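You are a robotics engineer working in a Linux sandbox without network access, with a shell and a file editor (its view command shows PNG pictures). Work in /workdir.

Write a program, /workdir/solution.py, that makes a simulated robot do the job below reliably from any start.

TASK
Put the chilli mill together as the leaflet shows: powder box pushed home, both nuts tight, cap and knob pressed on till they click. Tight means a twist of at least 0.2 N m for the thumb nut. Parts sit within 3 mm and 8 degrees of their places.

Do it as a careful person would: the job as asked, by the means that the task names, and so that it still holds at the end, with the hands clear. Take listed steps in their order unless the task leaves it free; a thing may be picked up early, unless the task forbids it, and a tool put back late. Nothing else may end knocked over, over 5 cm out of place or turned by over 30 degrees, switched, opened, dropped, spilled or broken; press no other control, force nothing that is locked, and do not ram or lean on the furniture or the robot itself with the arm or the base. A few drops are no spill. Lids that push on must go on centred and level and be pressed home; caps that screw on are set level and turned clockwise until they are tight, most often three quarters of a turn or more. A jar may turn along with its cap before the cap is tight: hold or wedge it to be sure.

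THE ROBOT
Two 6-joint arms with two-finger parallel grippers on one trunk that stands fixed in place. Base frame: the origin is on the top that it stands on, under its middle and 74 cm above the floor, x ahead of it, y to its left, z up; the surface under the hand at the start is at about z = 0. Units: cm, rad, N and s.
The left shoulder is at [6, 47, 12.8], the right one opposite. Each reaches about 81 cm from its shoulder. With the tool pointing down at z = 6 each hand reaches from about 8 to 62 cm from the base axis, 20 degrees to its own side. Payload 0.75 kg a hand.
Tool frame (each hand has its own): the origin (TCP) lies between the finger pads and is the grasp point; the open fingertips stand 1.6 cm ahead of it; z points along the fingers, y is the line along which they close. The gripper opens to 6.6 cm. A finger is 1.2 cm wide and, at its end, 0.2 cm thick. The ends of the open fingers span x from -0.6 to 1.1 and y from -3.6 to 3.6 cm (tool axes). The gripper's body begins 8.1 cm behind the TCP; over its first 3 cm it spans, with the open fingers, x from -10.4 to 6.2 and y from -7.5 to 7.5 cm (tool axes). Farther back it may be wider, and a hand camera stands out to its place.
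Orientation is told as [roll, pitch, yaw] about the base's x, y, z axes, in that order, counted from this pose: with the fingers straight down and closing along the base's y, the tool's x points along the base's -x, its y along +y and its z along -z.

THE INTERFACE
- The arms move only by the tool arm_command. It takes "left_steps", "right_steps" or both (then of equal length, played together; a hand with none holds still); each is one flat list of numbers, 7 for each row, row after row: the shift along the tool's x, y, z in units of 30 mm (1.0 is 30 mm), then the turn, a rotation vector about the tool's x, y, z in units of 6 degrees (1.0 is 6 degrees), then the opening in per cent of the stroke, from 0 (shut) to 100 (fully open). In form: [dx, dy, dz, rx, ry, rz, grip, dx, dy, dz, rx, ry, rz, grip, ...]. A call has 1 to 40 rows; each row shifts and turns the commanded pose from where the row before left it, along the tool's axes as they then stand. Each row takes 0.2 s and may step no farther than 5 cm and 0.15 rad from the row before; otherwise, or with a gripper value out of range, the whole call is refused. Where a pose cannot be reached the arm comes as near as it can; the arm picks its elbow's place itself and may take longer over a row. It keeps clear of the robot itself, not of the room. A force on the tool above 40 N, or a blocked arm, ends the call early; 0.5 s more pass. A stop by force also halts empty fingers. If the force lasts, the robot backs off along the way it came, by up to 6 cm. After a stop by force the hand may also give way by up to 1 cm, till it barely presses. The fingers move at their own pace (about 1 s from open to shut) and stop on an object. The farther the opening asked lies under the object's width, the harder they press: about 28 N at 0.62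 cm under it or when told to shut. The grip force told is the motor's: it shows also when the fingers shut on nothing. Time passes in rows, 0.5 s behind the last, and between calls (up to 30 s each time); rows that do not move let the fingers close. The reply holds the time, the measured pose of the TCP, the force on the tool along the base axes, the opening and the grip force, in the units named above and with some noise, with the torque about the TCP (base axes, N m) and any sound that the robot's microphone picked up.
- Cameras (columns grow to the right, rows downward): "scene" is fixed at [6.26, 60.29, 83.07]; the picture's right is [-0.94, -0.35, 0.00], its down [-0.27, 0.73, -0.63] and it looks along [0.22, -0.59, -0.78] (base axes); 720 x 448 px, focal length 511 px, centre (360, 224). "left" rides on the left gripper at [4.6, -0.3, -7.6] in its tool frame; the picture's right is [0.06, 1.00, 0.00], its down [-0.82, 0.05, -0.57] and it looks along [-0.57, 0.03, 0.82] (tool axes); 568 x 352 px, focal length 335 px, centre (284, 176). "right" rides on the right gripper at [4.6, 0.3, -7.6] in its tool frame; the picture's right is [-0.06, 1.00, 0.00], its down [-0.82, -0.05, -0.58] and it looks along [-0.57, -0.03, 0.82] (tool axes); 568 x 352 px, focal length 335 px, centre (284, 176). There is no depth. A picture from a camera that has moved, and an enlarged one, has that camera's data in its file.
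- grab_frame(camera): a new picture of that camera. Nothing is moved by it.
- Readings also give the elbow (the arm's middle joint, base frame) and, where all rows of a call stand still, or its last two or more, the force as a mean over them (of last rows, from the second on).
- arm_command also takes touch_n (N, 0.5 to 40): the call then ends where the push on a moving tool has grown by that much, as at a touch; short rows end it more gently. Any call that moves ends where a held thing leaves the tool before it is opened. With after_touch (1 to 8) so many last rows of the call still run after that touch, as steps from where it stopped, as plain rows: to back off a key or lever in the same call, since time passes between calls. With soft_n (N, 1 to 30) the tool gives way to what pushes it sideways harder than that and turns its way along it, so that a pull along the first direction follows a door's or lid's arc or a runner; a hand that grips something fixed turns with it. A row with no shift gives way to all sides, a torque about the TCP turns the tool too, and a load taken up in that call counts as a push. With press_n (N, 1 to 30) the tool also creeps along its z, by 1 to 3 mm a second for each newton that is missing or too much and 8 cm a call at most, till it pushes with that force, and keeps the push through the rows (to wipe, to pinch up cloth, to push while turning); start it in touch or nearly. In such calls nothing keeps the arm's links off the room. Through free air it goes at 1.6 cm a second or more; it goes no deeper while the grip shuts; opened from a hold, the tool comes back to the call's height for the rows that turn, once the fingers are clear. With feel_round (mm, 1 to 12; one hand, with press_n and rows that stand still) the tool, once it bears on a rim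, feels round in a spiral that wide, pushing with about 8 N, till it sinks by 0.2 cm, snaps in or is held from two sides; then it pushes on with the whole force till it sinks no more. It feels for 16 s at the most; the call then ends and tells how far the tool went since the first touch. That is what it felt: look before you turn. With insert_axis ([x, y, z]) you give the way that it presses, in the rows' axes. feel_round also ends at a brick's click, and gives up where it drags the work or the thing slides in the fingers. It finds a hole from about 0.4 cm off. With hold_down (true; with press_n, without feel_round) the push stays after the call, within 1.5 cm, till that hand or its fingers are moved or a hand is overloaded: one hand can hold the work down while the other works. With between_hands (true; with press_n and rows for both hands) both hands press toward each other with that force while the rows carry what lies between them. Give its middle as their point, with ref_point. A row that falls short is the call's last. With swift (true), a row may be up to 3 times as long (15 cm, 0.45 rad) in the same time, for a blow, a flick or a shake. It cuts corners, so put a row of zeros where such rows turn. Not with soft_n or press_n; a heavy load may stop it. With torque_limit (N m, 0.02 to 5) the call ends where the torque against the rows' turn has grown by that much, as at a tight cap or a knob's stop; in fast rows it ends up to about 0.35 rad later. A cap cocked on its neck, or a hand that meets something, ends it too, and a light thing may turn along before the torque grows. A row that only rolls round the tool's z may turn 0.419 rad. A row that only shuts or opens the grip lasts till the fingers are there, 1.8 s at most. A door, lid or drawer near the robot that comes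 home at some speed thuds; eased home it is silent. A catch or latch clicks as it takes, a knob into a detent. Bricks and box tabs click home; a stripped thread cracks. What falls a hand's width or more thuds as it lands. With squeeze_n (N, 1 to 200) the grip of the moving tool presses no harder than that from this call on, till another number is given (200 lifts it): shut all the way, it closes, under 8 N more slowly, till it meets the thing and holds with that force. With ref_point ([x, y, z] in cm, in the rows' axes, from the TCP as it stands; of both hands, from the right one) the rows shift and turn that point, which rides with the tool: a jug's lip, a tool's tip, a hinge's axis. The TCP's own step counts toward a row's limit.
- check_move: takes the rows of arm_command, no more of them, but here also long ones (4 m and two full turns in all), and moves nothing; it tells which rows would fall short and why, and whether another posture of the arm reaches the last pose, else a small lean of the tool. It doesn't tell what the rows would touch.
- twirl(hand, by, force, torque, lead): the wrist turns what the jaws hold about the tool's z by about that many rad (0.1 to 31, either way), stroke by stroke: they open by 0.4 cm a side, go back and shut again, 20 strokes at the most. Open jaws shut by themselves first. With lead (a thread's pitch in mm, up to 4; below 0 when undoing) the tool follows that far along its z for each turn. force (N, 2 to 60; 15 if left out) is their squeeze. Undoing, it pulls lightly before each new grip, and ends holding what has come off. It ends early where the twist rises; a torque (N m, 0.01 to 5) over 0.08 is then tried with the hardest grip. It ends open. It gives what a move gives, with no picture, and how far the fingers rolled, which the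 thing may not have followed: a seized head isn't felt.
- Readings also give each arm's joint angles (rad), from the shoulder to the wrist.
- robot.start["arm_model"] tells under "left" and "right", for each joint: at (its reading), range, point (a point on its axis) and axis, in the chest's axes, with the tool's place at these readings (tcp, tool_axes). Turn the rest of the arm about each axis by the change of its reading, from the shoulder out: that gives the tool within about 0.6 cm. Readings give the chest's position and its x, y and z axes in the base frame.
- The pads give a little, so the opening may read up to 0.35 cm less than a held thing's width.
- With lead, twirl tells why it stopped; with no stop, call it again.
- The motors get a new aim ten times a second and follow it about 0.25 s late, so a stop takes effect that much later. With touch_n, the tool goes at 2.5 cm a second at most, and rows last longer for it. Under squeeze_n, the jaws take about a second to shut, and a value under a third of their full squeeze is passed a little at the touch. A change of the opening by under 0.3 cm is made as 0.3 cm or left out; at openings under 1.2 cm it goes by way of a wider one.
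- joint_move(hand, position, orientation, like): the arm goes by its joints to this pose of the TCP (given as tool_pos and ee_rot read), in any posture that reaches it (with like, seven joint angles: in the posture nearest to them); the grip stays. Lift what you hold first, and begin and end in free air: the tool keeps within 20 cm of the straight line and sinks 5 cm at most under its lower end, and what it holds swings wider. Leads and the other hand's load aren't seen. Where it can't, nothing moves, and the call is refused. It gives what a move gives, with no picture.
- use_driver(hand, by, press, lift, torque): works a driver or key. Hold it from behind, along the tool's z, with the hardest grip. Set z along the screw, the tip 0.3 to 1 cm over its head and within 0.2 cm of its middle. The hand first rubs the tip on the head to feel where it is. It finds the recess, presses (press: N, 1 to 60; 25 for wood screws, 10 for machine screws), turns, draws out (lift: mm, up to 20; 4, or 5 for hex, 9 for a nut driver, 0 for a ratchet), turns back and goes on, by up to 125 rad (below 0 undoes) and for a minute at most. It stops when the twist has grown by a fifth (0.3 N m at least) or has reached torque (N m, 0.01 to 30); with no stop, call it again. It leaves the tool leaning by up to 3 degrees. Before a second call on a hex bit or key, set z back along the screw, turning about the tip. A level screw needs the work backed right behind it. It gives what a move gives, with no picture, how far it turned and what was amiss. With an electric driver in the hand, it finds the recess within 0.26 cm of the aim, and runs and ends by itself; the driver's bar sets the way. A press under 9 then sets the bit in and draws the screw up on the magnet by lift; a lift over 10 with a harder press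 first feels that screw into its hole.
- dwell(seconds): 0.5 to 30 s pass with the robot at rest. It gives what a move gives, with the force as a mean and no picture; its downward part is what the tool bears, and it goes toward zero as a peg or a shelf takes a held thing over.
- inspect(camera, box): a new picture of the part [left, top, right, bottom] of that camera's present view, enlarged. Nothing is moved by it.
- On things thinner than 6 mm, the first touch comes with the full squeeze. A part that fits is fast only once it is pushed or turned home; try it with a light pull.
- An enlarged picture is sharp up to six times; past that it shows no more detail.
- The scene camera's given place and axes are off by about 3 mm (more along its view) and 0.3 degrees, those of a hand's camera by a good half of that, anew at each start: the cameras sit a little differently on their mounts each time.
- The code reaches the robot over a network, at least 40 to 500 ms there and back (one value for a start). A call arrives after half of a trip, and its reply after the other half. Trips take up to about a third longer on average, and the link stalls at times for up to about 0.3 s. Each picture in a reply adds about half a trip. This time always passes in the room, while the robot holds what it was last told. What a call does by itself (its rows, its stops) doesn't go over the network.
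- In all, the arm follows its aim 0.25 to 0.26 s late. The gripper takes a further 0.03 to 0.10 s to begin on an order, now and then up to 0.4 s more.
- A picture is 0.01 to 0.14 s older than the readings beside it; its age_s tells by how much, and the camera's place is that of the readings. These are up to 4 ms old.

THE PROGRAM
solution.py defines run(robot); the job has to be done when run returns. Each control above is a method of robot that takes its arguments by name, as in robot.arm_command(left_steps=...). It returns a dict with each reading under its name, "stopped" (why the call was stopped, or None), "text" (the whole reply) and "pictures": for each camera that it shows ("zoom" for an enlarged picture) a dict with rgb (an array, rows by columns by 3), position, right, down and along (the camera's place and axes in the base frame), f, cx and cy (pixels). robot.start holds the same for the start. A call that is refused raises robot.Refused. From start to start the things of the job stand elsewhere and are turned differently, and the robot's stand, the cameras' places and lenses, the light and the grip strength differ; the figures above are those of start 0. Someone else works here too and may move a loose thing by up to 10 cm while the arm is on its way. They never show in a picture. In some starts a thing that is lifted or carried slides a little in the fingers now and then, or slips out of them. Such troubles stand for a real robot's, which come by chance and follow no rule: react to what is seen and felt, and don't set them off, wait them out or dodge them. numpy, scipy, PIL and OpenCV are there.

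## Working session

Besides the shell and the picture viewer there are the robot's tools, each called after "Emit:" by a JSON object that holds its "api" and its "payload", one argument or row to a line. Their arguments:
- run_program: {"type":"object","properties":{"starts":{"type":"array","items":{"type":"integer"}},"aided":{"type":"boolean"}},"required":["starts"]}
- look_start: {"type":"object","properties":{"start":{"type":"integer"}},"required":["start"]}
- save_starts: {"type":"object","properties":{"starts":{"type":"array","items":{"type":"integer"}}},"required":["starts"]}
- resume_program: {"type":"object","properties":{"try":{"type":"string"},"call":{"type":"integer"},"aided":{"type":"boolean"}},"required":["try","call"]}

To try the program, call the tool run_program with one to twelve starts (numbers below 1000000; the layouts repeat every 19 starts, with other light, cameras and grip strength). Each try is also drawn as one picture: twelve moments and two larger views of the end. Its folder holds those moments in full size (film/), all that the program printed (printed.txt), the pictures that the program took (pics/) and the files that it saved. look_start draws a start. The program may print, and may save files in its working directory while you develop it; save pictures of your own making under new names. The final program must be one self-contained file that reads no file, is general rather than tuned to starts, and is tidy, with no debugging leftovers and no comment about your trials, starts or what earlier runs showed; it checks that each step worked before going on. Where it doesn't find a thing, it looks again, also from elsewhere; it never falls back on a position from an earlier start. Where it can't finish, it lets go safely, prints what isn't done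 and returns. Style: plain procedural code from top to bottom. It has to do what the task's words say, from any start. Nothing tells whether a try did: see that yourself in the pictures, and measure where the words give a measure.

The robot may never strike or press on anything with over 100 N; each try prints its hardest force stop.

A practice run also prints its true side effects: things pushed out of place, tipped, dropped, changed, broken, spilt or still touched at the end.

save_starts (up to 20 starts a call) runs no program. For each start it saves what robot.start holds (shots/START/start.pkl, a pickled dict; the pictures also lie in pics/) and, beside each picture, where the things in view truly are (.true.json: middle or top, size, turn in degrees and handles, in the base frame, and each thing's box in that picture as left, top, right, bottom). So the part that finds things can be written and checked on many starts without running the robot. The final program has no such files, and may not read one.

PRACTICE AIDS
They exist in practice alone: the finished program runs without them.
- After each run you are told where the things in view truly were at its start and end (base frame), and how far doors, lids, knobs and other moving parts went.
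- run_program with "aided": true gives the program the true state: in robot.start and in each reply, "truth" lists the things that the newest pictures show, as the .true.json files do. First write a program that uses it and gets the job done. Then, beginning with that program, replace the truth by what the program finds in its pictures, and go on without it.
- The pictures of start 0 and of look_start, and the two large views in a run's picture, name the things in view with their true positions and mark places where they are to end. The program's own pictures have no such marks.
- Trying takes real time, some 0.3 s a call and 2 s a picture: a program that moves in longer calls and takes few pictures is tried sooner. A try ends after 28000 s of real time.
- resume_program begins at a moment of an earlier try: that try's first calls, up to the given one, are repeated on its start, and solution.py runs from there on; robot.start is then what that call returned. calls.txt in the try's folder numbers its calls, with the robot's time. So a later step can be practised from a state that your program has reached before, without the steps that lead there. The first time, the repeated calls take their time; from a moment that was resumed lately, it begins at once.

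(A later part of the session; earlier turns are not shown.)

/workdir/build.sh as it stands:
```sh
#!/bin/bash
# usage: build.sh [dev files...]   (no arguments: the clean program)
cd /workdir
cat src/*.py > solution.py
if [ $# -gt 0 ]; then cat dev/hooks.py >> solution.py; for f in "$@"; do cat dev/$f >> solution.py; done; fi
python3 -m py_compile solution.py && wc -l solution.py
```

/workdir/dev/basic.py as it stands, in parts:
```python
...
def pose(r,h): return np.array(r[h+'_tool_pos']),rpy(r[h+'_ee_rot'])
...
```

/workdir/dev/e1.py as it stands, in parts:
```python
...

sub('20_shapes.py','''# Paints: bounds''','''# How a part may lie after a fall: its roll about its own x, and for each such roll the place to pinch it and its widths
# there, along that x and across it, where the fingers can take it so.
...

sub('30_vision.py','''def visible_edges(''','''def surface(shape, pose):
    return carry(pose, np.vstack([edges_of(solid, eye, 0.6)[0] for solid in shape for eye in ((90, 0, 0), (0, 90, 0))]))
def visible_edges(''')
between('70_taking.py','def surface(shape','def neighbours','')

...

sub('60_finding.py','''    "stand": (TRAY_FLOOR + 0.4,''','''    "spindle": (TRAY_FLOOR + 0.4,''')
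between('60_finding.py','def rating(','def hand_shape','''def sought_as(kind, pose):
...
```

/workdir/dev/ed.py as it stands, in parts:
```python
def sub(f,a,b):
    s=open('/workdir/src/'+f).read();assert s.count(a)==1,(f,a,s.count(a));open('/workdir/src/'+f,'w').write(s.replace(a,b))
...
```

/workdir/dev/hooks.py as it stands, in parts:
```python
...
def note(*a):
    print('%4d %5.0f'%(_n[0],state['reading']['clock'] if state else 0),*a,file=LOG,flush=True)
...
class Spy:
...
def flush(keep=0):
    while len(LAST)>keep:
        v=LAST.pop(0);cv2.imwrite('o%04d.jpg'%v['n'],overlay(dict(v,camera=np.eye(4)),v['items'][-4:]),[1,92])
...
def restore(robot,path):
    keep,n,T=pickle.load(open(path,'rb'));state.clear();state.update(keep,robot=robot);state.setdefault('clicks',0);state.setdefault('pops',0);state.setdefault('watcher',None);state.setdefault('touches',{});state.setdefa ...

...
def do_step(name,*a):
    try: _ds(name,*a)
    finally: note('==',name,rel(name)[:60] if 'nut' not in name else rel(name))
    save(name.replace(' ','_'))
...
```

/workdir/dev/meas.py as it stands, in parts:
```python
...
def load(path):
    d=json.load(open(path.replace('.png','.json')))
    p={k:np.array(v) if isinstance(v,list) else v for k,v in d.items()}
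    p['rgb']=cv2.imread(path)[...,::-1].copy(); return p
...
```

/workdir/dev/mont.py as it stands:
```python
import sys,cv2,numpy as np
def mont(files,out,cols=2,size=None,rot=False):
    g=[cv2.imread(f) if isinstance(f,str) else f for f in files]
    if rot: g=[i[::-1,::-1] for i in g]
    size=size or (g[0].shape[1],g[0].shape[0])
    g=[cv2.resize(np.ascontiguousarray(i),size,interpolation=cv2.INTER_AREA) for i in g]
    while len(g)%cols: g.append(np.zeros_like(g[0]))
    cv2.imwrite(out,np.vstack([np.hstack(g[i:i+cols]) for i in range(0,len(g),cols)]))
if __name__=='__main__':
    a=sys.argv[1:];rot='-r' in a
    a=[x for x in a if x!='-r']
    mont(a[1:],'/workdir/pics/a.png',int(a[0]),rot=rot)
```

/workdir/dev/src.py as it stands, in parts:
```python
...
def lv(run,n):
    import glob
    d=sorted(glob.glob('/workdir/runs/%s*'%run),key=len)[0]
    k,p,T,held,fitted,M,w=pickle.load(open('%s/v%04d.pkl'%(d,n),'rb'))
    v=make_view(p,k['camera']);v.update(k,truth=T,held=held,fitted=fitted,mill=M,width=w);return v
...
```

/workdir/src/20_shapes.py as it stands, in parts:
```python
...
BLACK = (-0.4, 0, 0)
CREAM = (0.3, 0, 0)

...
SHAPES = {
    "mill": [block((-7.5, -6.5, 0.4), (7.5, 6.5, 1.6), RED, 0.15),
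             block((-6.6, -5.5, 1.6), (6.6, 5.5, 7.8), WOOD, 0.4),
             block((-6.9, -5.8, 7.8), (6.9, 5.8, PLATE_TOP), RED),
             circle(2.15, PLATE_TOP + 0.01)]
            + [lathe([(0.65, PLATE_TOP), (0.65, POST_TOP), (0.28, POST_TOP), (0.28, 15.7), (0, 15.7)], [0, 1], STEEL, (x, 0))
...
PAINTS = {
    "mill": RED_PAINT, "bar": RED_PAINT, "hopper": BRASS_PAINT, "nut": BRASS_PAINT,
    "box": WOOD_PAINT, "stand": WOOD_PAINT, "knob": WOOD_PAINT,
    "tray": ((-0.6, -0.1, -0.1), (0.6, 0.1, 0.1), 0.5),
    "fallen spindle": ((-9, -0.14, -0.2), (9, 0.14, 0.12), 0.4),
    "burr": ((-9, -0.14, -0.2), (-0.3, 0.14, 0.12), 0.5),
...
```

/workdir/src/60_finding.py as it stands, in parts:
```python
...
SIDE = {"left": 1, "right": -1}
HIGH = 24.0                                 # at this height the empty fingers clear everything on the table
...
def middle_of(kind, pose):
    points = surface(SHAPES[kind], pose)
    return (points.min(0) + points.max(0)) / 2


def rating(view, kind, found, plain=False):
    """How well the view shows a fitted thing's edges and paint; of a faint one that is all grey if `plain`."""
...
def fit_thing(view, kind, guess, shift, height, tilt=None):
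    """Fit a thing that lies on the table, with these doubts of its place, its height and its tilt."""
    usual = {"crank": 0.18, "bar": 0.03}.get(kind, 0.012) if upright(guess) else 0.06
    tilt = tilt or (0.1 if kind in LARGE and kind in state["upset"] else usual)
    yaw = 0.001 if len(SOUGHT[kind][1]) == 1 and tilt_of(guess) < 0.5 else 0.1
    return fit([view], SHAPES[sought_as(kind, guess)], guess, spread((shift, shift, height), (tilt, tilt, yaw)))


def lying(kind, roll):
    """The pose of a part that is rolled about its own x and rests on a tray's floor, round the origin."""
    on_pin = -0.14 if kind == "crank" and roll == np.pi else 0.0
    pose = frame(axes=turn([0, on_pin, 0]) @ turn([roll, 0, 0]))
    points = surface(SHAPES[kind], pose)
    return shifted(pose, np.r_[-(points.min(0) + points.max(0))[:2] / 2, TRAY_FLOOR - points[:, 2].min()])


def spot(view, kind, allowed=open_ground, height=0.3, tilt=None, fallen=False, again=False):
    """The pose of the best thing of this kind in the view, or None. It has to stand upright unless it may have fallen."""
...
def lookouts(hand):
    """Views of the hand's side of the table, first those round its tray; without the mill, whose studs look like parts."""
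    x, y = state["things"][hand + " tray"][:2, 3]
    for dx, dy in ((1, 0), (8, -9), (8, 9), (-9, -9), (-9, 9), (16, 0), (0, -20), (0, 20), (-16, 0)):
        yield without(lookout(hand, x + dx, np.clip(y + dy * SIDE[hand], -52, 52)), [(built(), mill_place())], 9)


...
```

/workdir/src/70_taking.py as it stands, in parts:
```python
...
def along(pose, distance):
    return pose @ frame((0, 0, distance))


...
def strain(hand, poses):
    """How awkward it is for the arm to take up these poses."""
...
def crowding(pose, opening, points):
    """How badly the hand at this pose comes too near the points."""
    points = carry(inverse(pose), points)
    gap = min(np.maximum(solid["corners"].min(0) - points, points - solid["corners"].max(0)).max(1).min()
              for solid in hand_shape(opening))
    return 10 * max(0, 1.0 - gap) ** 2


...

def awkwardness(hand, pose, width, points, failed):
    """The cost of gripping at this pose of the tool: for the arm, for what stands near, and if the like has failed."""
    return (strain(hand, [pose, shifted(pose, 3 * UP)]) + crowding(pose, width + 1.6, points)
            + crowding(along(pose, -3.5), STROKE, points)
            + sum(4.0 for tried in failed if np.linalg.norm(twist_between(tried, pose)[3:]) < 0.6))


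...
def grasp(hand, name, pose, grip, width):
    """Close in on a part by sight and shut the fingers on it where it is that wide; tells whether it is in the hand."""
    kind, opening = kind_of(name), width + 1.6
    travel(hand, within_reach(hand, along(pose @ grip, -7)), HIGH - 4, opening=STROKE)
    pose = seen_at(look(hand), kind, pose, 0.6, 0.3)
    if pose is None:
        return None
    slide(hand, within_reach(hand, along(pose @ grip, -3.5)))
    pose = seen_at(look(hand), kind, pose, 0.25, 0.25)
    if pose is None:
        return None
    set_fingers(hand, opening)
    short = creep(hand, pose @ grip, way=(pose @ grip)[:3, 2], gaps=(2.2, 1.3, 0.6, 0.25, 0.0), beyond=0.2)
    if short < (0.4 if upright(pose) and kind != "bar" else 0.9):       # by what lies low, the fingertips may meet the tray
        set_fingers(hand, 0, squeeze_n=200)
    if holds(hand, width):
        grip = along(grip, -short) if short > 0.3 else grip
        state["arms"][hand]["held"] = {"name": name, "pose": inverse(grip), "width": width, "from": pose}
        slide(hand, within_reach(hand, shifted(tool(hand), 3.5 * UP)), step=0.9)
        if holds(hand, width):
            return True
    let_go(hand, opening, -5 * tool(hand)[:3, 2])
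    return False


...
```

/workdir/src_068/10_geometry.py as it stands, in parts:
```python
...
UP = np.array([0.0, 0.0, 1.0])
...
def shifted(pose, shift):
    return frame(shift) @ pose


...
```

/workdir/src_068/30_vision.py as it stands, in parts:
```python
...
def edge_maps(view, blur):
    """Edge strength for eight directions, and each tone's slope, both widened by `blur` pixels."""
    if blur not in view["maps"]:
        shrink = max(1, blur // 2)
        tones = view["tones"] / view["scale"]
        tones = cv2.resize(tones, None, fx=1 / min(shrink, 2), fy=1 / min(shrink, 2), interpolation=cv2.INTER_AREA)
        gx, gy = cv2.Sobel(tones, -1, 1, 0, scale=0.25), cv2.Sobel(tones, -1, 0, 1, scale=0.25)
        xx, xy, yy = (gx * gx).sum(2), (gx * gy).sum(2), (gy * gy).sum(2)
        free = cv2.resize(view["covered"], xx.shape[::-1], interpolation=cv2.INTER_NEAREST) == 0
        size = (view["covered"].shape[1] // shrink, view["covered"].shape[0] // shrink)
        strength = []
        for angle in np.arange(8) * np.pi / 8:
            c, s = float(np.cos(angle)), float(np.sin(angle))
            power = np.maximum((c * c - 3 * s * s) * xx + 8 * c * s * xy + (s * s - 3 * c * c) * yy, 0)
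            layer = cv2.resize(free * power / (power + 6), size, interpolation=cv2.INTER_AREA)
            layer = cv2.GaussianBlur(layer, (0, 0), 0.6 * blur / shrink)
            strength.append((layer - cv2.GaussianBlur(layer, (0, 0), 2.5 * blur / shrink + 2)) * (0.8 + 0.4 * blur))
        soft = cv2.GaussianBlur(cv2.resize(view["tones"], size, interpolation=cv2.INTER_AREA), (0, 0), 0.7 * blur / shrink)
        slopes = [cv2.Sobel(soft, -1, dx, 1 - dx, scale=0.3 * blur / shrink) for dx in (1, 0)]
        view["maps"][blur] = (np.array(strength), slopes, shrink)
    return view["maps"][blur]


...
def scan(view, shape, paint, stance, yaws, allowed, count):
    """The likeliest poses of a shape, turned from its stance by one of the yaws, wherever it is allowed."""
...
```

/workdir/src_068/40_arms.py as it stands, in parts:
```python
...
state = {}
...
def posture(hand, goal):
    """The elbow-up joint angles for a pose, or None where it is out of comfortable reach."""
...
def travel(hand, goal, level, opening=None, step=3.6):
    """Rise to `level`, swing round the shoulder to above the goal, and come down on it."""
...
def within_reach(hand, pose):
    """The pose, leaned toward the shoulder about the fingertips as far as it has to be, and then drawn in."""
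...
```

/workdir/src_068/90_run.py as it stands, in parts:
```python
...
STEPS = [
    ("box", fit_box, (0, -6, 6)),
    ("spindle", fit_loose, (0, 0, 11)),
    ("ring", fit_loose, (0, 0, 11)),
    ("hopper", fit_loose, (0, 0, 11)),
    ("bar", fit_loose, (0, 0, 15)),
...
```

```bash
cd /workdir && for s in 140 135 128; do echo "=== $s"; grep -E "DROP|TROUBLE|  ! |LAY|grasp |NOT THERE|study" runs/069_start$s/log.txt | grep -v "heard: \(thud\|snap\|click\)" | sed -e 's/shut.*//' -e 's/(\[.*//' | cut -c1-125; done
```

```text
=== 140
  74   125   grasp box 1.0 True 
 127   212   grasp spindle 0.9 True 
 128   214 #### DROP spindle at <36.59 6.36 20.50 y-3.7 t1.3>
 129   215 TROUBLE <run_path>.Trouble: dropped
 138   228   LAY spindle (46.5 9.9 2.2 roll 1.76 pitch 0.07 xyaw -139) inf inf inf inf inf inf 54.3 39.3 35.1 57.5 45.0 39.9 
 154   255   grasp spindle 0.9 True 
 184   307   grasp spindle 0.9 True 
 226   369   grasp ring 4.2 True 
 227   372 #### DROP ring at <29.06 19.77 25.20 y16.5 t22.8>
 228   374 TROUBLE <run_path>.Trouble: dropped
 248   404   grasp ring 4.2 True 
 316   510   grasp hopper 0.25 True 
 317   513 #### DROP hopper at <35.74 16.10 27.33 y-78.1 t10.5>
 318   514 TROUBLE <run_path>.Trouble: dropped
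 351   561   grasp hopper 0.25 True 
 352   563 #### DROP hopper at <37.97 17.17 26.08 y-44.9 t14.8>
 353   564 TROUBLE <run_path>.Trouble: dropped
 386   610   grasp hopper 0.25 True 
 433   683   grasp bar 2.4 True 
 492   770   grasp first nut 2.6 True 
 493   772 #### DROP first nut at <28.45 -25.06 20.41 y24.4 t0.4>
 494   774 TROUBLE <run_path>.Trouble: dropped
 505   803   study nut [ 29.17 -32.72] 2.42 (29.0 -32.8 0.4 roll -0.00 pitch 0.00 xyaw -0) [
 521   827   grasp first nut 2.6 True 
 643  1032   study nut [ 29.25 -26.38] 2.43 (29.4 -26.3 0.4 roll -0.01 pitch -0.00 xyaw 0) [
 659  1055   grasp second nut 2.6 True 
 777  1260   study spacer [ 29.26 -39.35] 1.32 (29.1 -39.3 0.5 roll 0.00 pitch 0.00 xyaw -0) 
 789  1281   grasp spacer 1.9 True 
 835  1357   study crank [ 48.56 -46.72] 2.17 (45.3 -47.1 0.6 roll -0.00 pitch 0.16 xyaw 1) 
 847  1378   grasp crank 2.0 True 
 848  1381 #### DROP crank at <42.70 -34.98 24.09 y-1.1 t6.8>
 849  1383 TROUBLE <run_path>.Trouble: dropped
 860  1414   study crank [ 56.18 -42.5 ] 2.00 (54.5 -40.8 -0.1 roll -0.00 pitch -0.00 xyaw -43) 
 876  1438   grasp crank 2.0 True 
 949  1600   study cap [ 28.79 -45.86] 1.50 (29.2 -45.3 0.5 roll -0.00 pitch 0.00 xyaw 0) 
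 961  1622   grasp cap 1.8 True 
1024  1709   grasp knob 2.65 True 
1025  1711 #### DROP knob at <38.36 -44.32 21.43 y-0.5 t0.1>
1026  1713 TROUBLE <run_path>.Trouble: dropped
1048  1743   grasp knob 2.65 True 
=== 135
  68    92   grasp box 1.0 True 
 118   157   grasp spindle 0.9 True 
 119   159 #### DROP spindle at <41.98 15.71 21.67 y1.3 t0.3>
 120   160 TROUBLE <run_path>.Trouble: dropped
 142   188   grasp spindle 0.9 True 
 184   232   grasp ring 4.2 True 
 185   235 #### DROP ring at <28.88 26.63 24.83 y33.0 t21.9>
 186   237 TROUBLE <run_path>.Trouble: dropped
 208   261    ! arm_command {} ['stopped in row 6 (left hand): the held thing left the tool; cp is now the measured one'] 'st
 211   268   grasp ring 4.2 False 
 232   294   grasp ring 4.2 True 
 301   378   grasp hopper 0.25 True 
 302   380 #### DROP hopper at <35.91 23.66 27.33 y-73.3 t11.7>
 303   381 TROUBLE <run_path>.Trouble: dropped
 316   398   LAY hopper (37.7 27.6 2.6 roll 1.18 pitch 0.08 xyaw -42) 1.9 1.3 0.6 0.3 3.7 3.8 3.5 3.3 4.3 4.6
 332   420   grasp hopper 0.25 True 
 358   456   grasp hopper 0.25 True 
 359   459 #### DROP hopper at <35.71 24.93 26.91 y-80.2 t11.7>
 360   460 TROUBLE <run_path>.Trouble: dropped
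 390   494   grasp hopper 0.25 True 
 437   554   grasp bar 2.4 True 
 438   557 #### DROP bar at <37.09 -18.12 23.20 y55.7 t0.5>
 439   558 TROUBLE <run_path>.Trouble: dropped
 459   585   grasp bar 2.4 True 
 501   642   study nut [ 29.65 -29.91] 2.45 (29.6 -29.9 0.3 roll -0.00 pitch 0.01 xyaw 0) [
 513   656    ! arm_command {} ['stopped in row 1 (right hand): force passed its limit at 44 N (the readings are from after t
 517   661   grasp first nut 2.6 True 
 631   825   study nut [ 29.28 -23.47] 2.47 (29.6 -23.4 0.3 roll -0.00 pitch 0.00 xyaw 0) [
 645   839    ! arm_command {} ['stopped in row 1 (right hand): force passed its limit at 44 N (the readings are from after t
 647   843   grasp second nut 2.6 True 
 758  1005   study spacer [ 29.58 -36.44] 1.17 (29.6 -36.2 0.4 roll -0.00 pitch 0.00 xyaw 0) 
 770  1021   grasp spacer 1.9 True 
 811  1079   study crank [ 52.81 -30.56] 1.61 (50.2 -27.7 1.8 roll -0.25 pitch -0.18 xyaw -55) 
 811  1079   LAY crank (50.2 -27.7 1.8 roll -0.25 pitch -0.18 xyaw -55) 6.5 5.5 3.4 5.6 6.8 6.5 4.4 5.9
 826  1100   grasp crank 0.7 True 
 843  1135   study crank [ 42.67 -37.24] 2.18 (40.5 -34.8 0.4 roll 0.01 pitch -0.01 xyaw -45) 
 859  1156   grasp crank 2.0 True 
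 860  1159 #### DROP crank at <40.21 -34.77 23.15 y-45.1 t0.4>
 861  1160 TROUBLE <run_path>.Trouble: dropped
 872  1190   study crank [ 34.75 -30.96] 1.41 (32.2 -28.8 1.3 roll 0.64 pitch 0.09 xyaw -36) 
 872  1190   LAY crank (32.2 -28.8 1.3 roll 0.64 pitch 0.09 xyaw -36) 3.7 3.0 1.3 4.1 inf 3.8 1.1 2.9
 889  1218   grasp crank 0.7 True 
 907  1264   study crank [ 40.54 -37.21] 2.03 (44.4 -37.1 0.5 roll 0.00 pitch -0.01 xyaw -179) 
 921  1283   grasp crank 2.0 True 
 969  1346   study cap [ 29.18 -42.96] 1.36 (29.9 -42.3 0.4 roll -0.00 pitch 0.00 xyaw 0) 
 985  1367   grasp cap 1.8 True 
1050  1445   grasp knob 2.65 True 
1051  1446 #### DROP knob at <39.13 -41.22 21.57 y-0.2 t0.1>
1052  1447 TROUBLE <run_path>.Trouble: dropped
1062  1457   LAY knob (38.8 -40.4 1.3 roll 1.40 pitch 0.00 xyaw -3) 1.5 0.5 3.7 3.4 4.4 3.5 5.2
1078  1479   grasp knob 2.65 True 
1112  1520   grasp knob 2.65 True 
=== 128
  70   106   grasp box 1.0 True 
 137   200   grasp spindle 0.9 True 
 138   202 #### DROP spindle at <32.56 14.75 21.30 y-4.4 t0.2>
 139   203 TROUBLE <run_path>.Trouble: dropped
 160   232   grasp spindle 0.9 True 
 200   281   grasp ring 4.2 True 
 201   283 #### DROP ring at <26.81 29.39 24.77 y-108.9 t31.4>
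 202   285 TROUBLE <run_path>.Trouble: dropped
 222   313   grasp ring 4.2 True 
 262   366   grasp hopper 0.25 True 
 263   368 #### DROP hopper at <32.61 26.56 26.97 y-80.4 t10.3>
 264   370 TROUBLE <run_path>.Trouble: dropped
 290   404   grasp hopper 0.25 True 
 291   407 #### DROP hopper at <30.48 23.09 27.00 y-87.6 t9.1>
 292   408 TROUBLE <run_path>.Trouble: dropped
 321   446   grasp hopper 0.25 True 
 369   509   grasp bar 2.4 True 
 370   512 #### DROP bar at <32.62 -14.75 23.48 y54.6 t0.5>
 371   514 TROUBLE <run_path>.Trouble: dropped
 391   542   grasp bar 2.4 True 
 435   605   study nut [ 23.77 -22.16] 2.39 (23.6 -22.4 0.4 roll -0.00 pitch 0.00 xyaw 0) [
 448   624   grasp first nut 2.6 True 
 449   626 #### DROP first nut at <23.49 -20.02 20.38 y69.6 t0.7>
 450   627 TROUBLE <run_path>.Trouble: dropped
 461   655   study nut [ 23.27 -22.34] 2.38 (23.1 -22.5 0.4 roll -0.00 pitch 0.00 xyaw 0) [
 477   676   grasp first nut 2.6 True 
 589   845   study nut [ 23.68 -15.61] 2.42 (23.6 -15.7 0.3 roll -0.00 pitch 0.00 xyaw 0) [
 604   863   grasp second nut 2.6 True 
 715  1032   study spacer [ 23.6  -28.75] 1.54 (23.5 -28.8 0.5 roll 0.00 pitch 0.01 xyaw -0) 
 731  1054   grasp spacer 1.9 True 
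 774  1118   study crank [ 38.25 -41.17] 0.45 (36.2 -39.3 1.3 roll 0.40 pitch -0.12 xyaw -26) 
 782  1147   study crank [ 34.82 -43.54] 1.86 (35.9 -39.7 2.0 roll -0.08 pitch -0.22 xyaw -111) 
 782  1147   LAY crank (35.9 -39.7 2.0 roll -0.08 pitch -0.22 xyaw -111) 16.6 8.0 13.3 16.3 16.6 9.0 inf 17.4
 794  1169   grasp crank 0.7 True 
 812  1211   study crank [ 35.18 -28.19] 2.24 (31.7 -28.5 0.6 roll 0.00 pitch -0.00 xyaw 6) 
 812  1211   LAY crank (31.7 -28.5 0.6 roll 0.00 pitch -0.00 xyaw 6) 3.0 2.1 0.3 2.9 4.5 3.7 0.8 2.4
 826  1231   grasp crank 0.7 True 
 842  1269   study crank [ 26.85 -25.65] 2.21 (26.8 -22.4 0.6 roll 0.00 pitch -0.00 xyaw -90) 
 858  1290   grasp crank 2.0 True 
 907  1362   study cap [ 23.76 -34.68] 1.65 (23.7 -34.8 0.6 roll -0.00 pitch 0.00 xyaw 0) 
 919  1380   grasp cap 1.8 True 
 986  1454   grasp knob 2.65 True 
 987  1457 #### DROP knob at <22.80 -19.40 24.80 y0.2 t0.9>
 988  1458 TROUBLE <run_path>.Trouble: dropped
 998  1469   LAY knob (23.9 -14.6 1.4 roll 1.43 pitch 0.01 xyaw 22) 1.9 0.8 3.5 3.7 39.9 3.6 4.8
1011  1489   grasp knob 2.65 True 
1037  1525   grasp knob 2.65 True 
```

```bash
cd /workdir && awk '$1>=501 && $1<=520' runs/069_start135/log.txt | cut -c1-220; awk '$1>=167' runs/069_start117/log.txt | grep -E "spot|TROUBLE" | cut -c1-70 | head -12; python3 - <<'E'
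import sys; sys.path.insert(0,'/workdir/dev')
from mont import mont
mont(['runs/069_start117/o%04d.jpg'%n for n in (135,141,147,150,152,167,173,179,183)],'pics/a.png',3,rot=True)
E
```

```text
 501   642   study nut [ 29.65 -29.91] 2.45 (29.6 -29.9 0.3 roll -0.00 pitch 0.01 xyaw 0) [([28.9, -23.2, 1.1], -89.0, 0), ([29.0, -29.7, 1.1], -89.0, 0)]
 501   642   grip first nut (29.63 -29.92 0.26 y-0.0 t0.4) [([28.9, -23.2, 1.1], -89.0, 0), ([29.0, -29.7, 1.1], -89.0, 0)] <29.62 -29.91 2.16 y45.0 t0.4> cost 0.0 crowd 0.0
 503   648     seen nut (29.65 -29.85 0.06 y0.0 t0.3) 2.61 
 505   650     seen nut (29.67 -29.81 0.13 y0.0 t0.3) 2.53 
 513   656    ! arm_command {} ['stopped in row 1 (right hand): force passed its limit at 44 N (the readings are from after the stop); cp is no'] 'stopped in row 1 (right hand): the force on the tool passed
 517   661   grasp first nut 2.6 True shut 2.45 short 0.28
 167   274   spot spindle None 0.0:1.08 1.7:0.78 ([24.4, 10.9, 0.9], -
 169   279   spot spindle None 0.0:1.20 1.7:0.32 ([24.4, 10.9, 0.9], -
 171   284   spot spindle None 0.0:0.29 1.7:0.23 ([24.4, 10.9, 0.9], -
 173   290   spot spindle None 0.0:0.93 1.7:0.11 ([24.4, 10.9, 0.9], -
 175   295   spot spindle None 1.7:0.60 ([24.4, 10.9, 0.9], -72.0, 96,
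 177   300   spot spindle None 0.0:1.10 1.7:0.43 ([24.4, 10.9, 0.9], -
 179   306   spot spindle None 0.0:1.08 1.7:0.55 ([24.4, 10.9, 0.9], -
 181   312   spot spindle None 1.7:0.06 ([24.4, 10.9, 0.9], -72.0, 96,
 183   317   spot spindle None 0.0:0.89 1.7:0.60 ([24.4, 10.9, 0.9], -
 183   317 TROUBLE <run_path>.Trouble: the spindle was not found
 185   323   spot spindle None 0.0:1.03 1.7:0.67 ([24.4, 10.9, 0.9], -
 187   328   spot spindle None 0.0:1.17 1.7:0.35 ([24.4, 10.9, 0.9], -
```

View /workdir/pics/a.png

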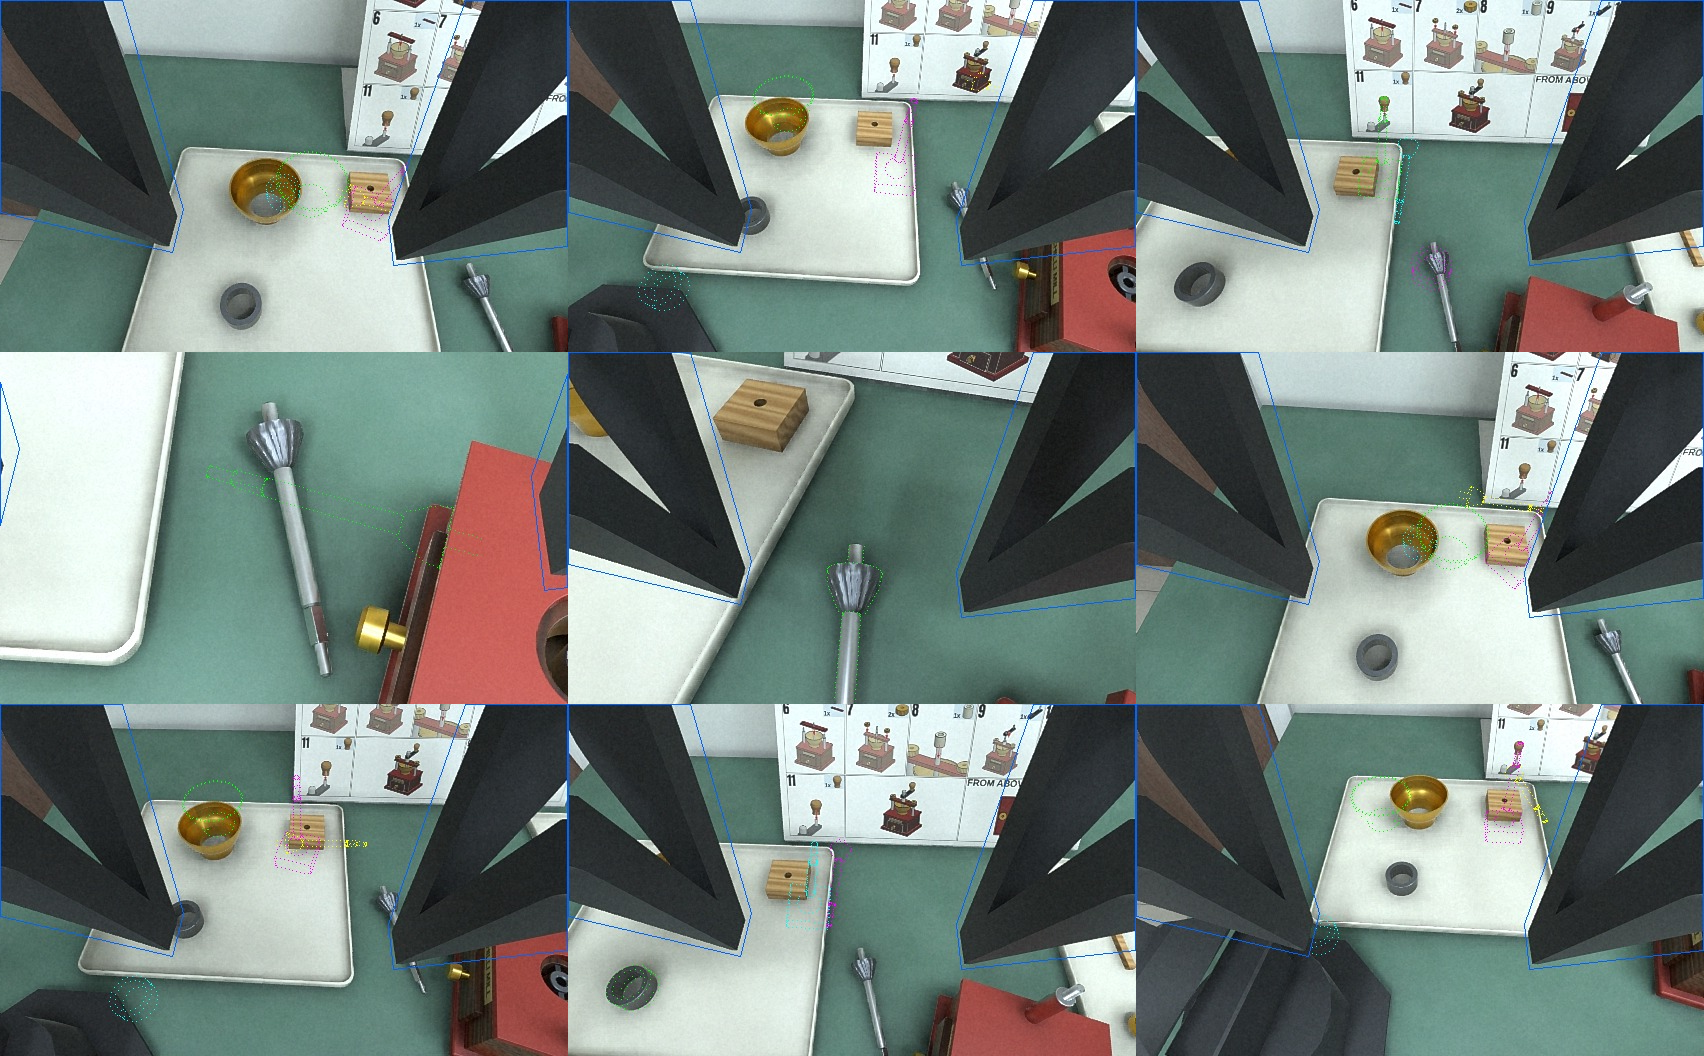

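```bash
cd /workdir && cat src/50_calib.py | sed -n 55,104p && python3 - <<'E'
import sys;sys.path.insert(0,'/workdir/dev')
from src import *
for r,n in (('069_start117',179),('069_start140',136),('069_start135',125),('069_start128',144),('069_start121',355),('066_start159',3),('066_start113',3)):
    try: v=lv(r,n)
    except Exception:
        f=sorted(glob.glob('/workdir/runs/%s/v*.pkl'%r))[12];v=lv(r,int(f[-8:-4]))
    t=(v['tones']-v['white'])[v['covered']==0];m=t[t[:,1]<-.18]
    print(r,len(m)/len(t),np.percentile(m,[10,50,90],axis=0).T.round(2).tolist())
E
```

```text
    in_camera = inverse(view["camera"]) @ found["pose"]
    before = state["mean"].copy()
    for _ in range(3):
        rows, noise = seeming_motion(view)
        miss = twist_between(mill_place(), view["camera"] @ in_camera) + rows @ (state["mean"] - before)
        gain = state["doubt"] @ rows.T @ np.linalg.inv(rows @ state["doubt"] @ rows.T + noise + 2 * found["doubt"])
        state["mean"] = before + gain @ miss
    state["doubt"] = state["doubt"] - gain @ rows @ state["doubt"]
    state["doubt"] = (state["doubt"] + state["doubt"].T) / 2
    aim_view(view)
    return view["camera"] @ in_camera


def look(hand, at=None, zoom=1.0):
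    """A new view from a hand's camera, enlarged round the point `at` if asked."""
    if zoom > 1:
        whole = state["arms"][hand]["whole view"]
        whole["camera"] = tool(hand) @ camera_in_tool(whole)
        half = whole["centre"] / zoom
        middle = np.clip(project(whole, at), half, 2 * whole["centre"] - half)
        box = [float(value) for value in np.r_[middle - half, middle + half]]
        return hand_view(hand, listen(state["robot"].inspect(camera=hand, box=box))["pictures"]["zoom"])
    return hand_view(hand, listen(state["robot"].grab_frame(camera=hand))["pictures"][hand])


def hand_view(hand, picture):
    """A hand camera's picture prepared for fitting, with the fingers blanked out."""
    arm = state["arms"][hand]
    told = frame(picture["position"], square_up(np.stack([picture[key] for key in ("right", "down", "along")], 1)))
    view = make_view(picture, told)
    read = forward(hand, arm["joints"])[0]
    arm.setdefault("whole view", {"hand": hand, "mount": inverse(read) @ told, "f": view["f"], "centre": view["centre"]})
    mount = arm["whole view"]["mount"]

    # The picture's place is newer than the last reading, but differs from it by a steady shift that is learned here.
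    rows = np.hstack([read[:3, :3], np.eye(3)])
    arm["sums"] = arm.get("sums", 0) + rows.T @ np.c_[rows, told[:3, 3] - read[:3, 3]]
    place, shift = np.split(np.linalg.solve(arm["sums"][:, :6] + np.diag([0, 0, 0, 0.1, 0.1, 0.1]), arm["sums"][:, 6]), 2)
    arm["joints"] = solve(hand, shifted(told, -shift) @ inverse(frame(place, mount[:3, :3])), arm["joints"])

    view.update(hand=hand, mount=mount, joints=arm["joints"], white=arm["white"])
    aim_view(view)
    for side in (-1, 1):
        edge = side * (arm["width"] / 2 - 0.15)
        outline = [(1.15, edge, 1.55), (-0.25, edge, 1.5), (-1.6, edge, -4.8), (-1.6, edge + 12 * side, -4.8),
                   (-0.5, edge + 12 * side, 0.4)]
        cv2.fillPoly(view["covered"], [project(view, carry(view["tool"], outline)).round().astype(np.int32)], 1)
    return view


069_start117 0.2716535745772539 [[-0.75, -0.57, -0.48], [-0.33, -0.31, -0.27], [0.02, 0.04, 0.06]]
069_start140 0.2335688154408982 [[-0.54, -0.35, -0.24], [-0.28, -0.26, -0.24], [0.0, 0.01, 0.03]]
069_start135 0.2995210987620855 [[-0.52, -0.32, -0.22], [-0.29, -0.26, -0.22], [-0.0, 0.01, 0.04]]
069_start128 0.34314871389764384 [[-0.82, -0.6, -0.55], [-0.33, -0.3, -0.27], [0.02, 0.03, 0.05]]
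069_start121 0.36972306315949227 [[-0.82, -0.67, -0.53], [-0.32, -0.3, -0.28], [0.04, 0.05, 0.06]]
066_start159 0.20998436573400184 [[-0.38, -0.24, -0.16], [-0.3, -0.28, -0.26], [-0.02, -0.01, 0.01]]
066_start113 0.3623573940833051 [[-0.8, -0.45, -0.37], [-0.28, -0.27, -0.24], [0.0, 0.01, 0.03]]
```

```bash
cd /workdir && cat > dev/h6.py <<'E'
import sys;sys.path.insert(0,'/workdir/dev')
from src import *
import re
state.update(upset=set(),fitted={})
out=[]
for d in sorted(glob.glob('/workdir/runs/06[3689]_*')):
    fs=sorted(glob.glob(d+'/v*.pkl'))[:22]
    for hand,name in (('left','burr tray'),('right','crank tray')):
        best=None
        for f in fs:
            k,p,T,*_=pickle.load(open(f,'rb'))
            if k['hand']==hand and name in T and k['camera'][2,3]>33 and abs(k['camera'][1,3]-T[name]['centre'][1])<9 and np.abs(k['white']).sum()>0: best=f
        if not best: continue
        v=lv(os.path.basename(d),int(best[-8:-4])) if (os:=__import__('os')) else 0
        P=spot(v,'tray',lambda s:SIDE[hand]*s[:,1]>8)
        out.append((rating(v,'tray',fit_thing(v,'tray',P,.3,.3)) if P is not None else 0,np.linalg.norm(P[:2,3]-v['truth'][name]['centre'][:2]) if P is not None else 9))
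o=np.array(out);print(len(o),np.sort(o[:,0])[:8],np.median(o[:,0]),np.sort(o[:,1])[-6:])
state['upset'].add('spindle')
for n in (135,141,147,150,167,173,179):
    v=lv('069_start117',n);c=np.array(v['truth']['burr spindle']['centre']);r=[]
    for g in scan(v,SHAPES['fallen spindle'],PAINTS['fallen spindle'],lying('spindle',1.67),np.arange(32)*np.pi/16,lambda s:(s[:,0]<46)&(s[:,0]>18),4):
        f=fit_thing(v,'spindle',g,.55,.3);r.append('%.2f%s'%(rating(v,'spindle',f),'*'*int(np.linalg.norm((middle_of('spindle',f['pose'])-c)[:2])<2)))
    print(n,r)
E
python3 dev/h6.py; python3 - <<'E'
import sys;sys.path.insert(0,'/workdir/dev')
from ed import *
sub('30_vision.py','''        slopes = [cv2.Sobel(soft,''','''        soft[..., 0] += 3 * np.maximum(view["white"][1] - 0.1 - soft[..., 1], 0)     # the green mat counts as light ground
        slopes = [cv2.Sobel(soft,''')
sub('20_shapes.py','CREAM = (0.3, 0, 0)','CREAM = (0, 0.15, 0)')
sub('70_taking.py','''    return (strain(hand, [pose, shifted(pose, 3 * UP)]) + crowding(pose, width + 1.6, points)
''','''    if posture(hand, hovering(hand, pose)) is None:
        return np.inf
    return (strain(hand, [pose, shifted(pose, 3 * UP)]) + crowding(pose, width + 1.6, points)
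''')
sub('70_taking.py','''def awkwardness(''','''def hovering(hand, pose):
    """Where the tool comes to before it closes in on this pose."""
    return within_reach(hand, along(pose, -7))


def awkwardness(''')
sub('70_taking.py','travel(hand, within_reach(hand, along(pose @ grip, -7)), HIGH - 4','travel(hand, hovering(hand, pose @ grip), HIGH - 4')
sub('60_finding.py','(16, 0), (0, -20), (0, 20), (-16, 0)):','(-8, -19), (16, 0), (3, -20), (0, 20), (-16, 0)):')
E
python3 dev/h6.py
```

```text
39 [1.58 1.59 1.65 1.65 1.66 1.66 1.66 1.68] 1.8194789425897615 [0.8  0.88 0.88 0.89 0.9  1.51]
135 ['0.00', '0.00', '0.00', '0.00']
141 ['0.40', '0.00', '0.00', '0.00']
147 ['0.59', '0.12', '0.70', '0.07']
150 ['0.09', '1.24*', '0.05', '0.01']
167 ['0.00', '0.00', '0.00', '0.78*']
173 ['0.05', '0.00', '0.00', '0.00']
179 ['0.65', '0.09', '0.12', '0.66']
39 [1.6  1.61 1.65 1.66 1.67 1.68 1.68 1.68] 1.8288426242807097 [0.8  0.88 0.89 0.95 1.15 1.51]
135 ['1.08*', '0.99*', '0.00', '0.00']
141 ['0.52', '0.00', '0.00', '0.00']
147 ['1.22*', '0.59', '0.20', '0.70']
150 ['1.51*', '0.09', '0.06', '1.56*']
167 ['1.05*', '0.00', '0.00', '0.45']
173 ['0.43', '0.00', '0.00', '0.00']
179 ['1.31*', '0.11', '0.65', '0.24']
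```

```bash
cd /workdir && cat dev/x1.py; for r in 069_start121 068_start128 068_start117 069_start117; do grep -E "SAVED (ring|box)|DROP (hopper|spindle)" runs/$r/log.txt | cut -c1-60; done; sed -n 350,358p runs/069_start121/calls.txt | cut -c1-120
```

```text
def square():
    look('left',carry(mill_place(),(0,0,17.6)),5.0)
    return wrap(TRUTH['burr spindle']['yaw']-TRUTH['chilli mill']['yaw'],90)
def run(robot):
  try:
    robot=Spy(robot);restore(robot,'/workdir/runs/056_start38/state_spacer.pkl');h='right'
    seat=take(h,'crank');bring(h,'crank',seat);gauge(h);sink(h,seat,3.7,.5,.3,.015);gauge(h)
    def trial(err,dx,dy,sweep=0):
        a=square();S=shifted(seat,(dx,dy,0))@frame(yaw=np.radians(a+err))
        slide(h,above(h,S,4.0),1.5);sink(h,S,3.7,.5,.3,.015);GAUGING[0]=1;_ga(h)
        ok=_en(h,S,3.0,.25,0)
        sink(h,S,1.75,.35,.3,.04);nudge(h,[above(h,S,1.6-d) for d in(.1,.4)],foot(h),give=.03,rest=1);h1=height_over(h,S)
        if h1>1.38: nudge(h,[above(h,S,h1-.25)],foot(h),FINE,.06,rest=1)
        h2=height_over(h,S);b=square();e=wrap(TRUTH['black crank']['yaw']-TRUTH['burr spindle']['yaw'],90);more=''
        if sweep and h2>1.38:
            nudge(h,[above(h,S@frame(yaw=np.radians(s)),h2-.1) for s in np.linspace(0,sweep,12)],foot(h),RUBBING,.06,rest=1)
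            more='swept %d: h %.2f square %d rel %d'%(sweep,height_over(h,S),square(),wrap(TRUTH['black crank']['yaw']-TRUTH['burr spindle']['yaw'],90))
        note('TRIAL err %d d %.2f %.2f: pin %s h %.2f %.2f square %d->%d rel %d'%(err,dx,dy,ok,h1,h2,a,b,e),more)
        _lf(h,seat[2,3]+4.0)
    for t in ((0,0,0),(5,0,0),(8,0,0),(12,0,0),(25,0,0,-15),(-25,0,0,15),(30,0,0,-45),(0,0,.12),(0,0,-.12),(0,.12,0),(0,-.12,0),(-8,0,0),(-40,0,0,60)): trial(*t)
  except Exception: note(traceback.format_exc())
  flush()
 100   139 SAVED box
 118   165 #### DROP spindle at <25.73 5.24 21.47 y-8.8 t1.1
 320   425 SAVED ring
 339   450 #### DROP hopper at <30.38 13.49 27.37 y-114.1 t7
 140   220 SAVED box
 177   273 #### DROP spindle at <37.27 19.88 21.48 y-2.3 t0.
 292   419 SAVED ring
 309   445 #### DROP hopper at <31.79 24.79 27.05 y-92.2 t9.
 149   226 SAVED box
 168   254 #### DROP spindle at <36.49 17.92 21.35 y-1.7 t0.
 318   469 SAVED ring
 337   498 #### DROP hopper at <28.91 19.23 27.01 y-122.7 t8
 107   170 SAVED box
 129   201 #### DROP spindle at <26.34 10.15 21.70 y-11.2 t0
350 464.5 s arm_command
351 465.5 s arm_command
352 467.3 s arm_command
353 468.0 s arm_command
354 471.2 s arm_command
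355 471.3 s grab_frame
356 473.5 s arm_command
357 473.6 s grab_frame
358 475.9 s arm_command
```

```bash
cd /workdir && cat > dev/x2.py <<'E'
def run(robot):
  try:
    robot=Spy(robot)
    for line_ in open('/workdir/dev/x2.txt'):
        tr,tag,call,name=line_.split()
        keep=pickle.load(open('/workdir/runs/%s/state_%s.pkl'%(tr,tag),'rb'))[0]
        v=pickle.load(open('/workdir/runs/%s/v%04d.pkl'%(tr,int(call)),'rb'))
        if np.linalg.norm(v[0]['tool'][:3,3]-robot.start[v[0]['hand']+'_tool_pos'])<4 and np.linalg.norm(keep['arms']['left']['tool'][:3,3]-np.array(robot.start['arm_model']['left']['tcp'])-robot.start['chest position'])<1e9 and tr==open('/workdir/dev/x2.which').read().strip(): break
    restore(robot,'/workdir/runs/%s/state_%s.pkl'%(tr,tag));state['upset'].add(name);note('RESUMED',tr)
    do_step(*[s for s in STEPS if s[0]==name][0])
  except Exception: note(traceback.format_exc())
  flush()
E
cat > dev/x2.py <<'E'
CASES=[('069_start121','ring',355,'hopper'),('068_start128','ring',324,'hopper'),('068_start117','ring',350,'hopper'),('069_start117','box',167,'spindle')]
def run(robot):
  try:
    robot=Spy(robot)
    def off(c):
        t=float(open('/workdir/runs/%s/calls.txt'%c[0]).read().split('\n')[c[2]-1].split()[1]);return abs(t-robot.start['clock'])
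    tr,tag,call,name=min(CASES,key=off)
    restore(robot,'/workdir/runs/%s/state_%s.pkl'%(tr,tag));state['upset'].add(name);note('RESUMED',tr)
    do_step(*[s for s in STEPS if s[0]==name][0])
  except Exception: note(traceback.format_exc())
  flush()
E
./build.sh x2.py
```

```text
2461 solution.py
```

Emit:
{"api": "resume_program", "payload": {
  "try": "069_start121",
  "call": 355,
  "aided": true
}}

```text
start 121: the program ran to its end; ended at 646 s after 133 calls; force stops 0; side effects: ml spindle was dropped, not set down; ml burr was dropped, not set down; ml hopper was dropped, not set down; picture: runs/070_start121/film.png
truly, at the start (base frame, cm): chilli mill middle [36.8, -6.8, 7.9], turned -92.0 degrees; powder box middle [31.2, 12.2, 2.4], turned -90.0 degrees; burr spindle middle [45.3, 9.8, 7.5], turned -90.0 degrees; ring burr middle [30.2, 24.2, 1.5], turned -90.0 degrees; brass hopper middle [42.7, 22.8, 2.8], turned -90.0 degrees; red bridge bar middle [45.0, -31.0, 1.6], turned -90.0 degrees; white spacer middle [29.0, -39.0, 1.4], turned -90.0 degrees; black crank middle [48.3, -46.6, 2.5], turned 1.0 degrees; thumb nut middle [29.0, -26.0, 1.1], turned -90.0 degrees; thumb nut middle [29.0, -32.5, 1.1], turned -90.0 degrees; domed cap middle [29.0, -45.0, 1.4], turned -90.0 degrees; wooden crank knob middle [38.5, -44.0, 2.2], turned -90.0 degrees; burr tray middle [37.2, 19.8, 1.2], turned -90.0 degrees; crank tray middle [36.5, -36.0, 0.7], turned -90.0 degrees; leaflet middle [63.4, -7.0, 13.3], turned -92.0 degrees
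truly, at the end (base frame, cm): chilli mill middle [17.0, -1.9, 7.9], turned 168.0 degrees; powder box middle [17.4, 0.2, 3.5], turned 169.0 degrees; burr spindle middle [17.0, -1.9, 12.8], turned -60.0 degrees; ring burr middle [16.9, -1.9, 8.8], turned 124.0 degrees; brass hopper middle [17.0, -1.9, 10.9], turned 146.0 degrees; red bridge bar middle [45.0, -31.0, 1.6], turned -90.0 degrees; white spacer middle [29.0, -39.0, 1.4], turned -90.0 degrees; black crank middle [48.3, -46.6, 2.5], turned 1.0 degrees; thumb nut middle [29.0, -26.0, 1.1], turned -90.0 degrees; thumb nut middle [29.0, -32.5, 1.1], turned -90.0 degrees; domed cap middle [29.0, -45.0, 1.4], turned -90.0 degrees; wooden crank knob middle [38.5, -44.0, 2.2], turned -90.0 degrees; burr tray middle [37.2, 20.1, 1.2], turned -90.0 degrees; crank tray middle [36.5, -36.0, 0.7], turned -90.0 degrees
```

Emit:
{"api": "resume_program", "payload": {
  "try": "068_start128",
  "call": 324,
  "aided": true
}}

```text
start 128: the program ran to its end; ended at 608 s after 100 calls; force stops 0; side effects: none; picture: runs/071_start128/film.png
truly, at the start (base frame, cm): chilli mill middle [37.4, 4.2, 7.9], turned -102.0 degrees; powder box middle [25.3, 25.3, 2.4], turned -92.0 degrees; burr spindle middle [39.3, 22.3, 7.5], turned -92.0 degrees; brass hopper middle [37.3, 35.4, 2.8], turned -92.0 degrees; red bridge bar middle [40.0, -21.0, 1.6], turned -90.0 degrees; white spacer middle [24.0, -29.0, 1.4], turned -90.0 degrees; black crank middle [34.9, -43.3, 2.4], turned -110.0 degrees; thumb nut middle [24.0, -16.0, 1.1], turned -90.0 degrees; thumb nut middle [24.0, -22.5, 1.1], turned -90.0 degrees; domed cap middle [24.0, -35.0, 1.4], turned -90.0 degrees; wooden crank knob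 middle [33.5, -34.0, 2.2], turned -90.0 degrees; crank tray middle [31.5, -26.0, 0.7], turned -90.0 degrees; leaflet middle [57.6, 3.2, 13.3], turned -90.0 degrees; burr tray middle [31.7, 32.6, 1.2], turned -92.0 degrees
truly, at the end (base frame, cm): chilli mill middle [20.3, -0.6, 7.9], turned 170.0 degrees; powder box middle [20.6, 1.6, 3.5], turned 170.0 degrees; burr spindle middle [20.3, -0.6, 12.8], turned -99.0 degrees; ring burr middle [20.3, -0.6, 8.8], turned 96.0 degrees; brass hopper middle [20.3, -0.6, 10.9], turned 21.0 degrees; red bridge bar middle [40.0, -21.7, 1.6], turned -89.0 degrees; white spacer middle [24.3, -30.1, 1.4], turned -89.0 degrees; black crank middle [35.5, -44.2, 2.4], turned -112.0 degrees; thumb nut middle [23.9, -17.2, 1.1], turned -89.0 degrees; thumb nut middle [24.1, -23.7, 1.1], turned -89.0 degrees; wooden crank knob middle [33.9, -34.9, 2.2], turned -89.0 degrees; crank tray middle [31.7, -27.0, 0.7], turned -88.0 degrees; burr tray middle [31.7, 32.6, 1.2], turned -92.0 degrees; leaflet middle [57.6, 3.2, 13.3], turned -90.0 degrees
```

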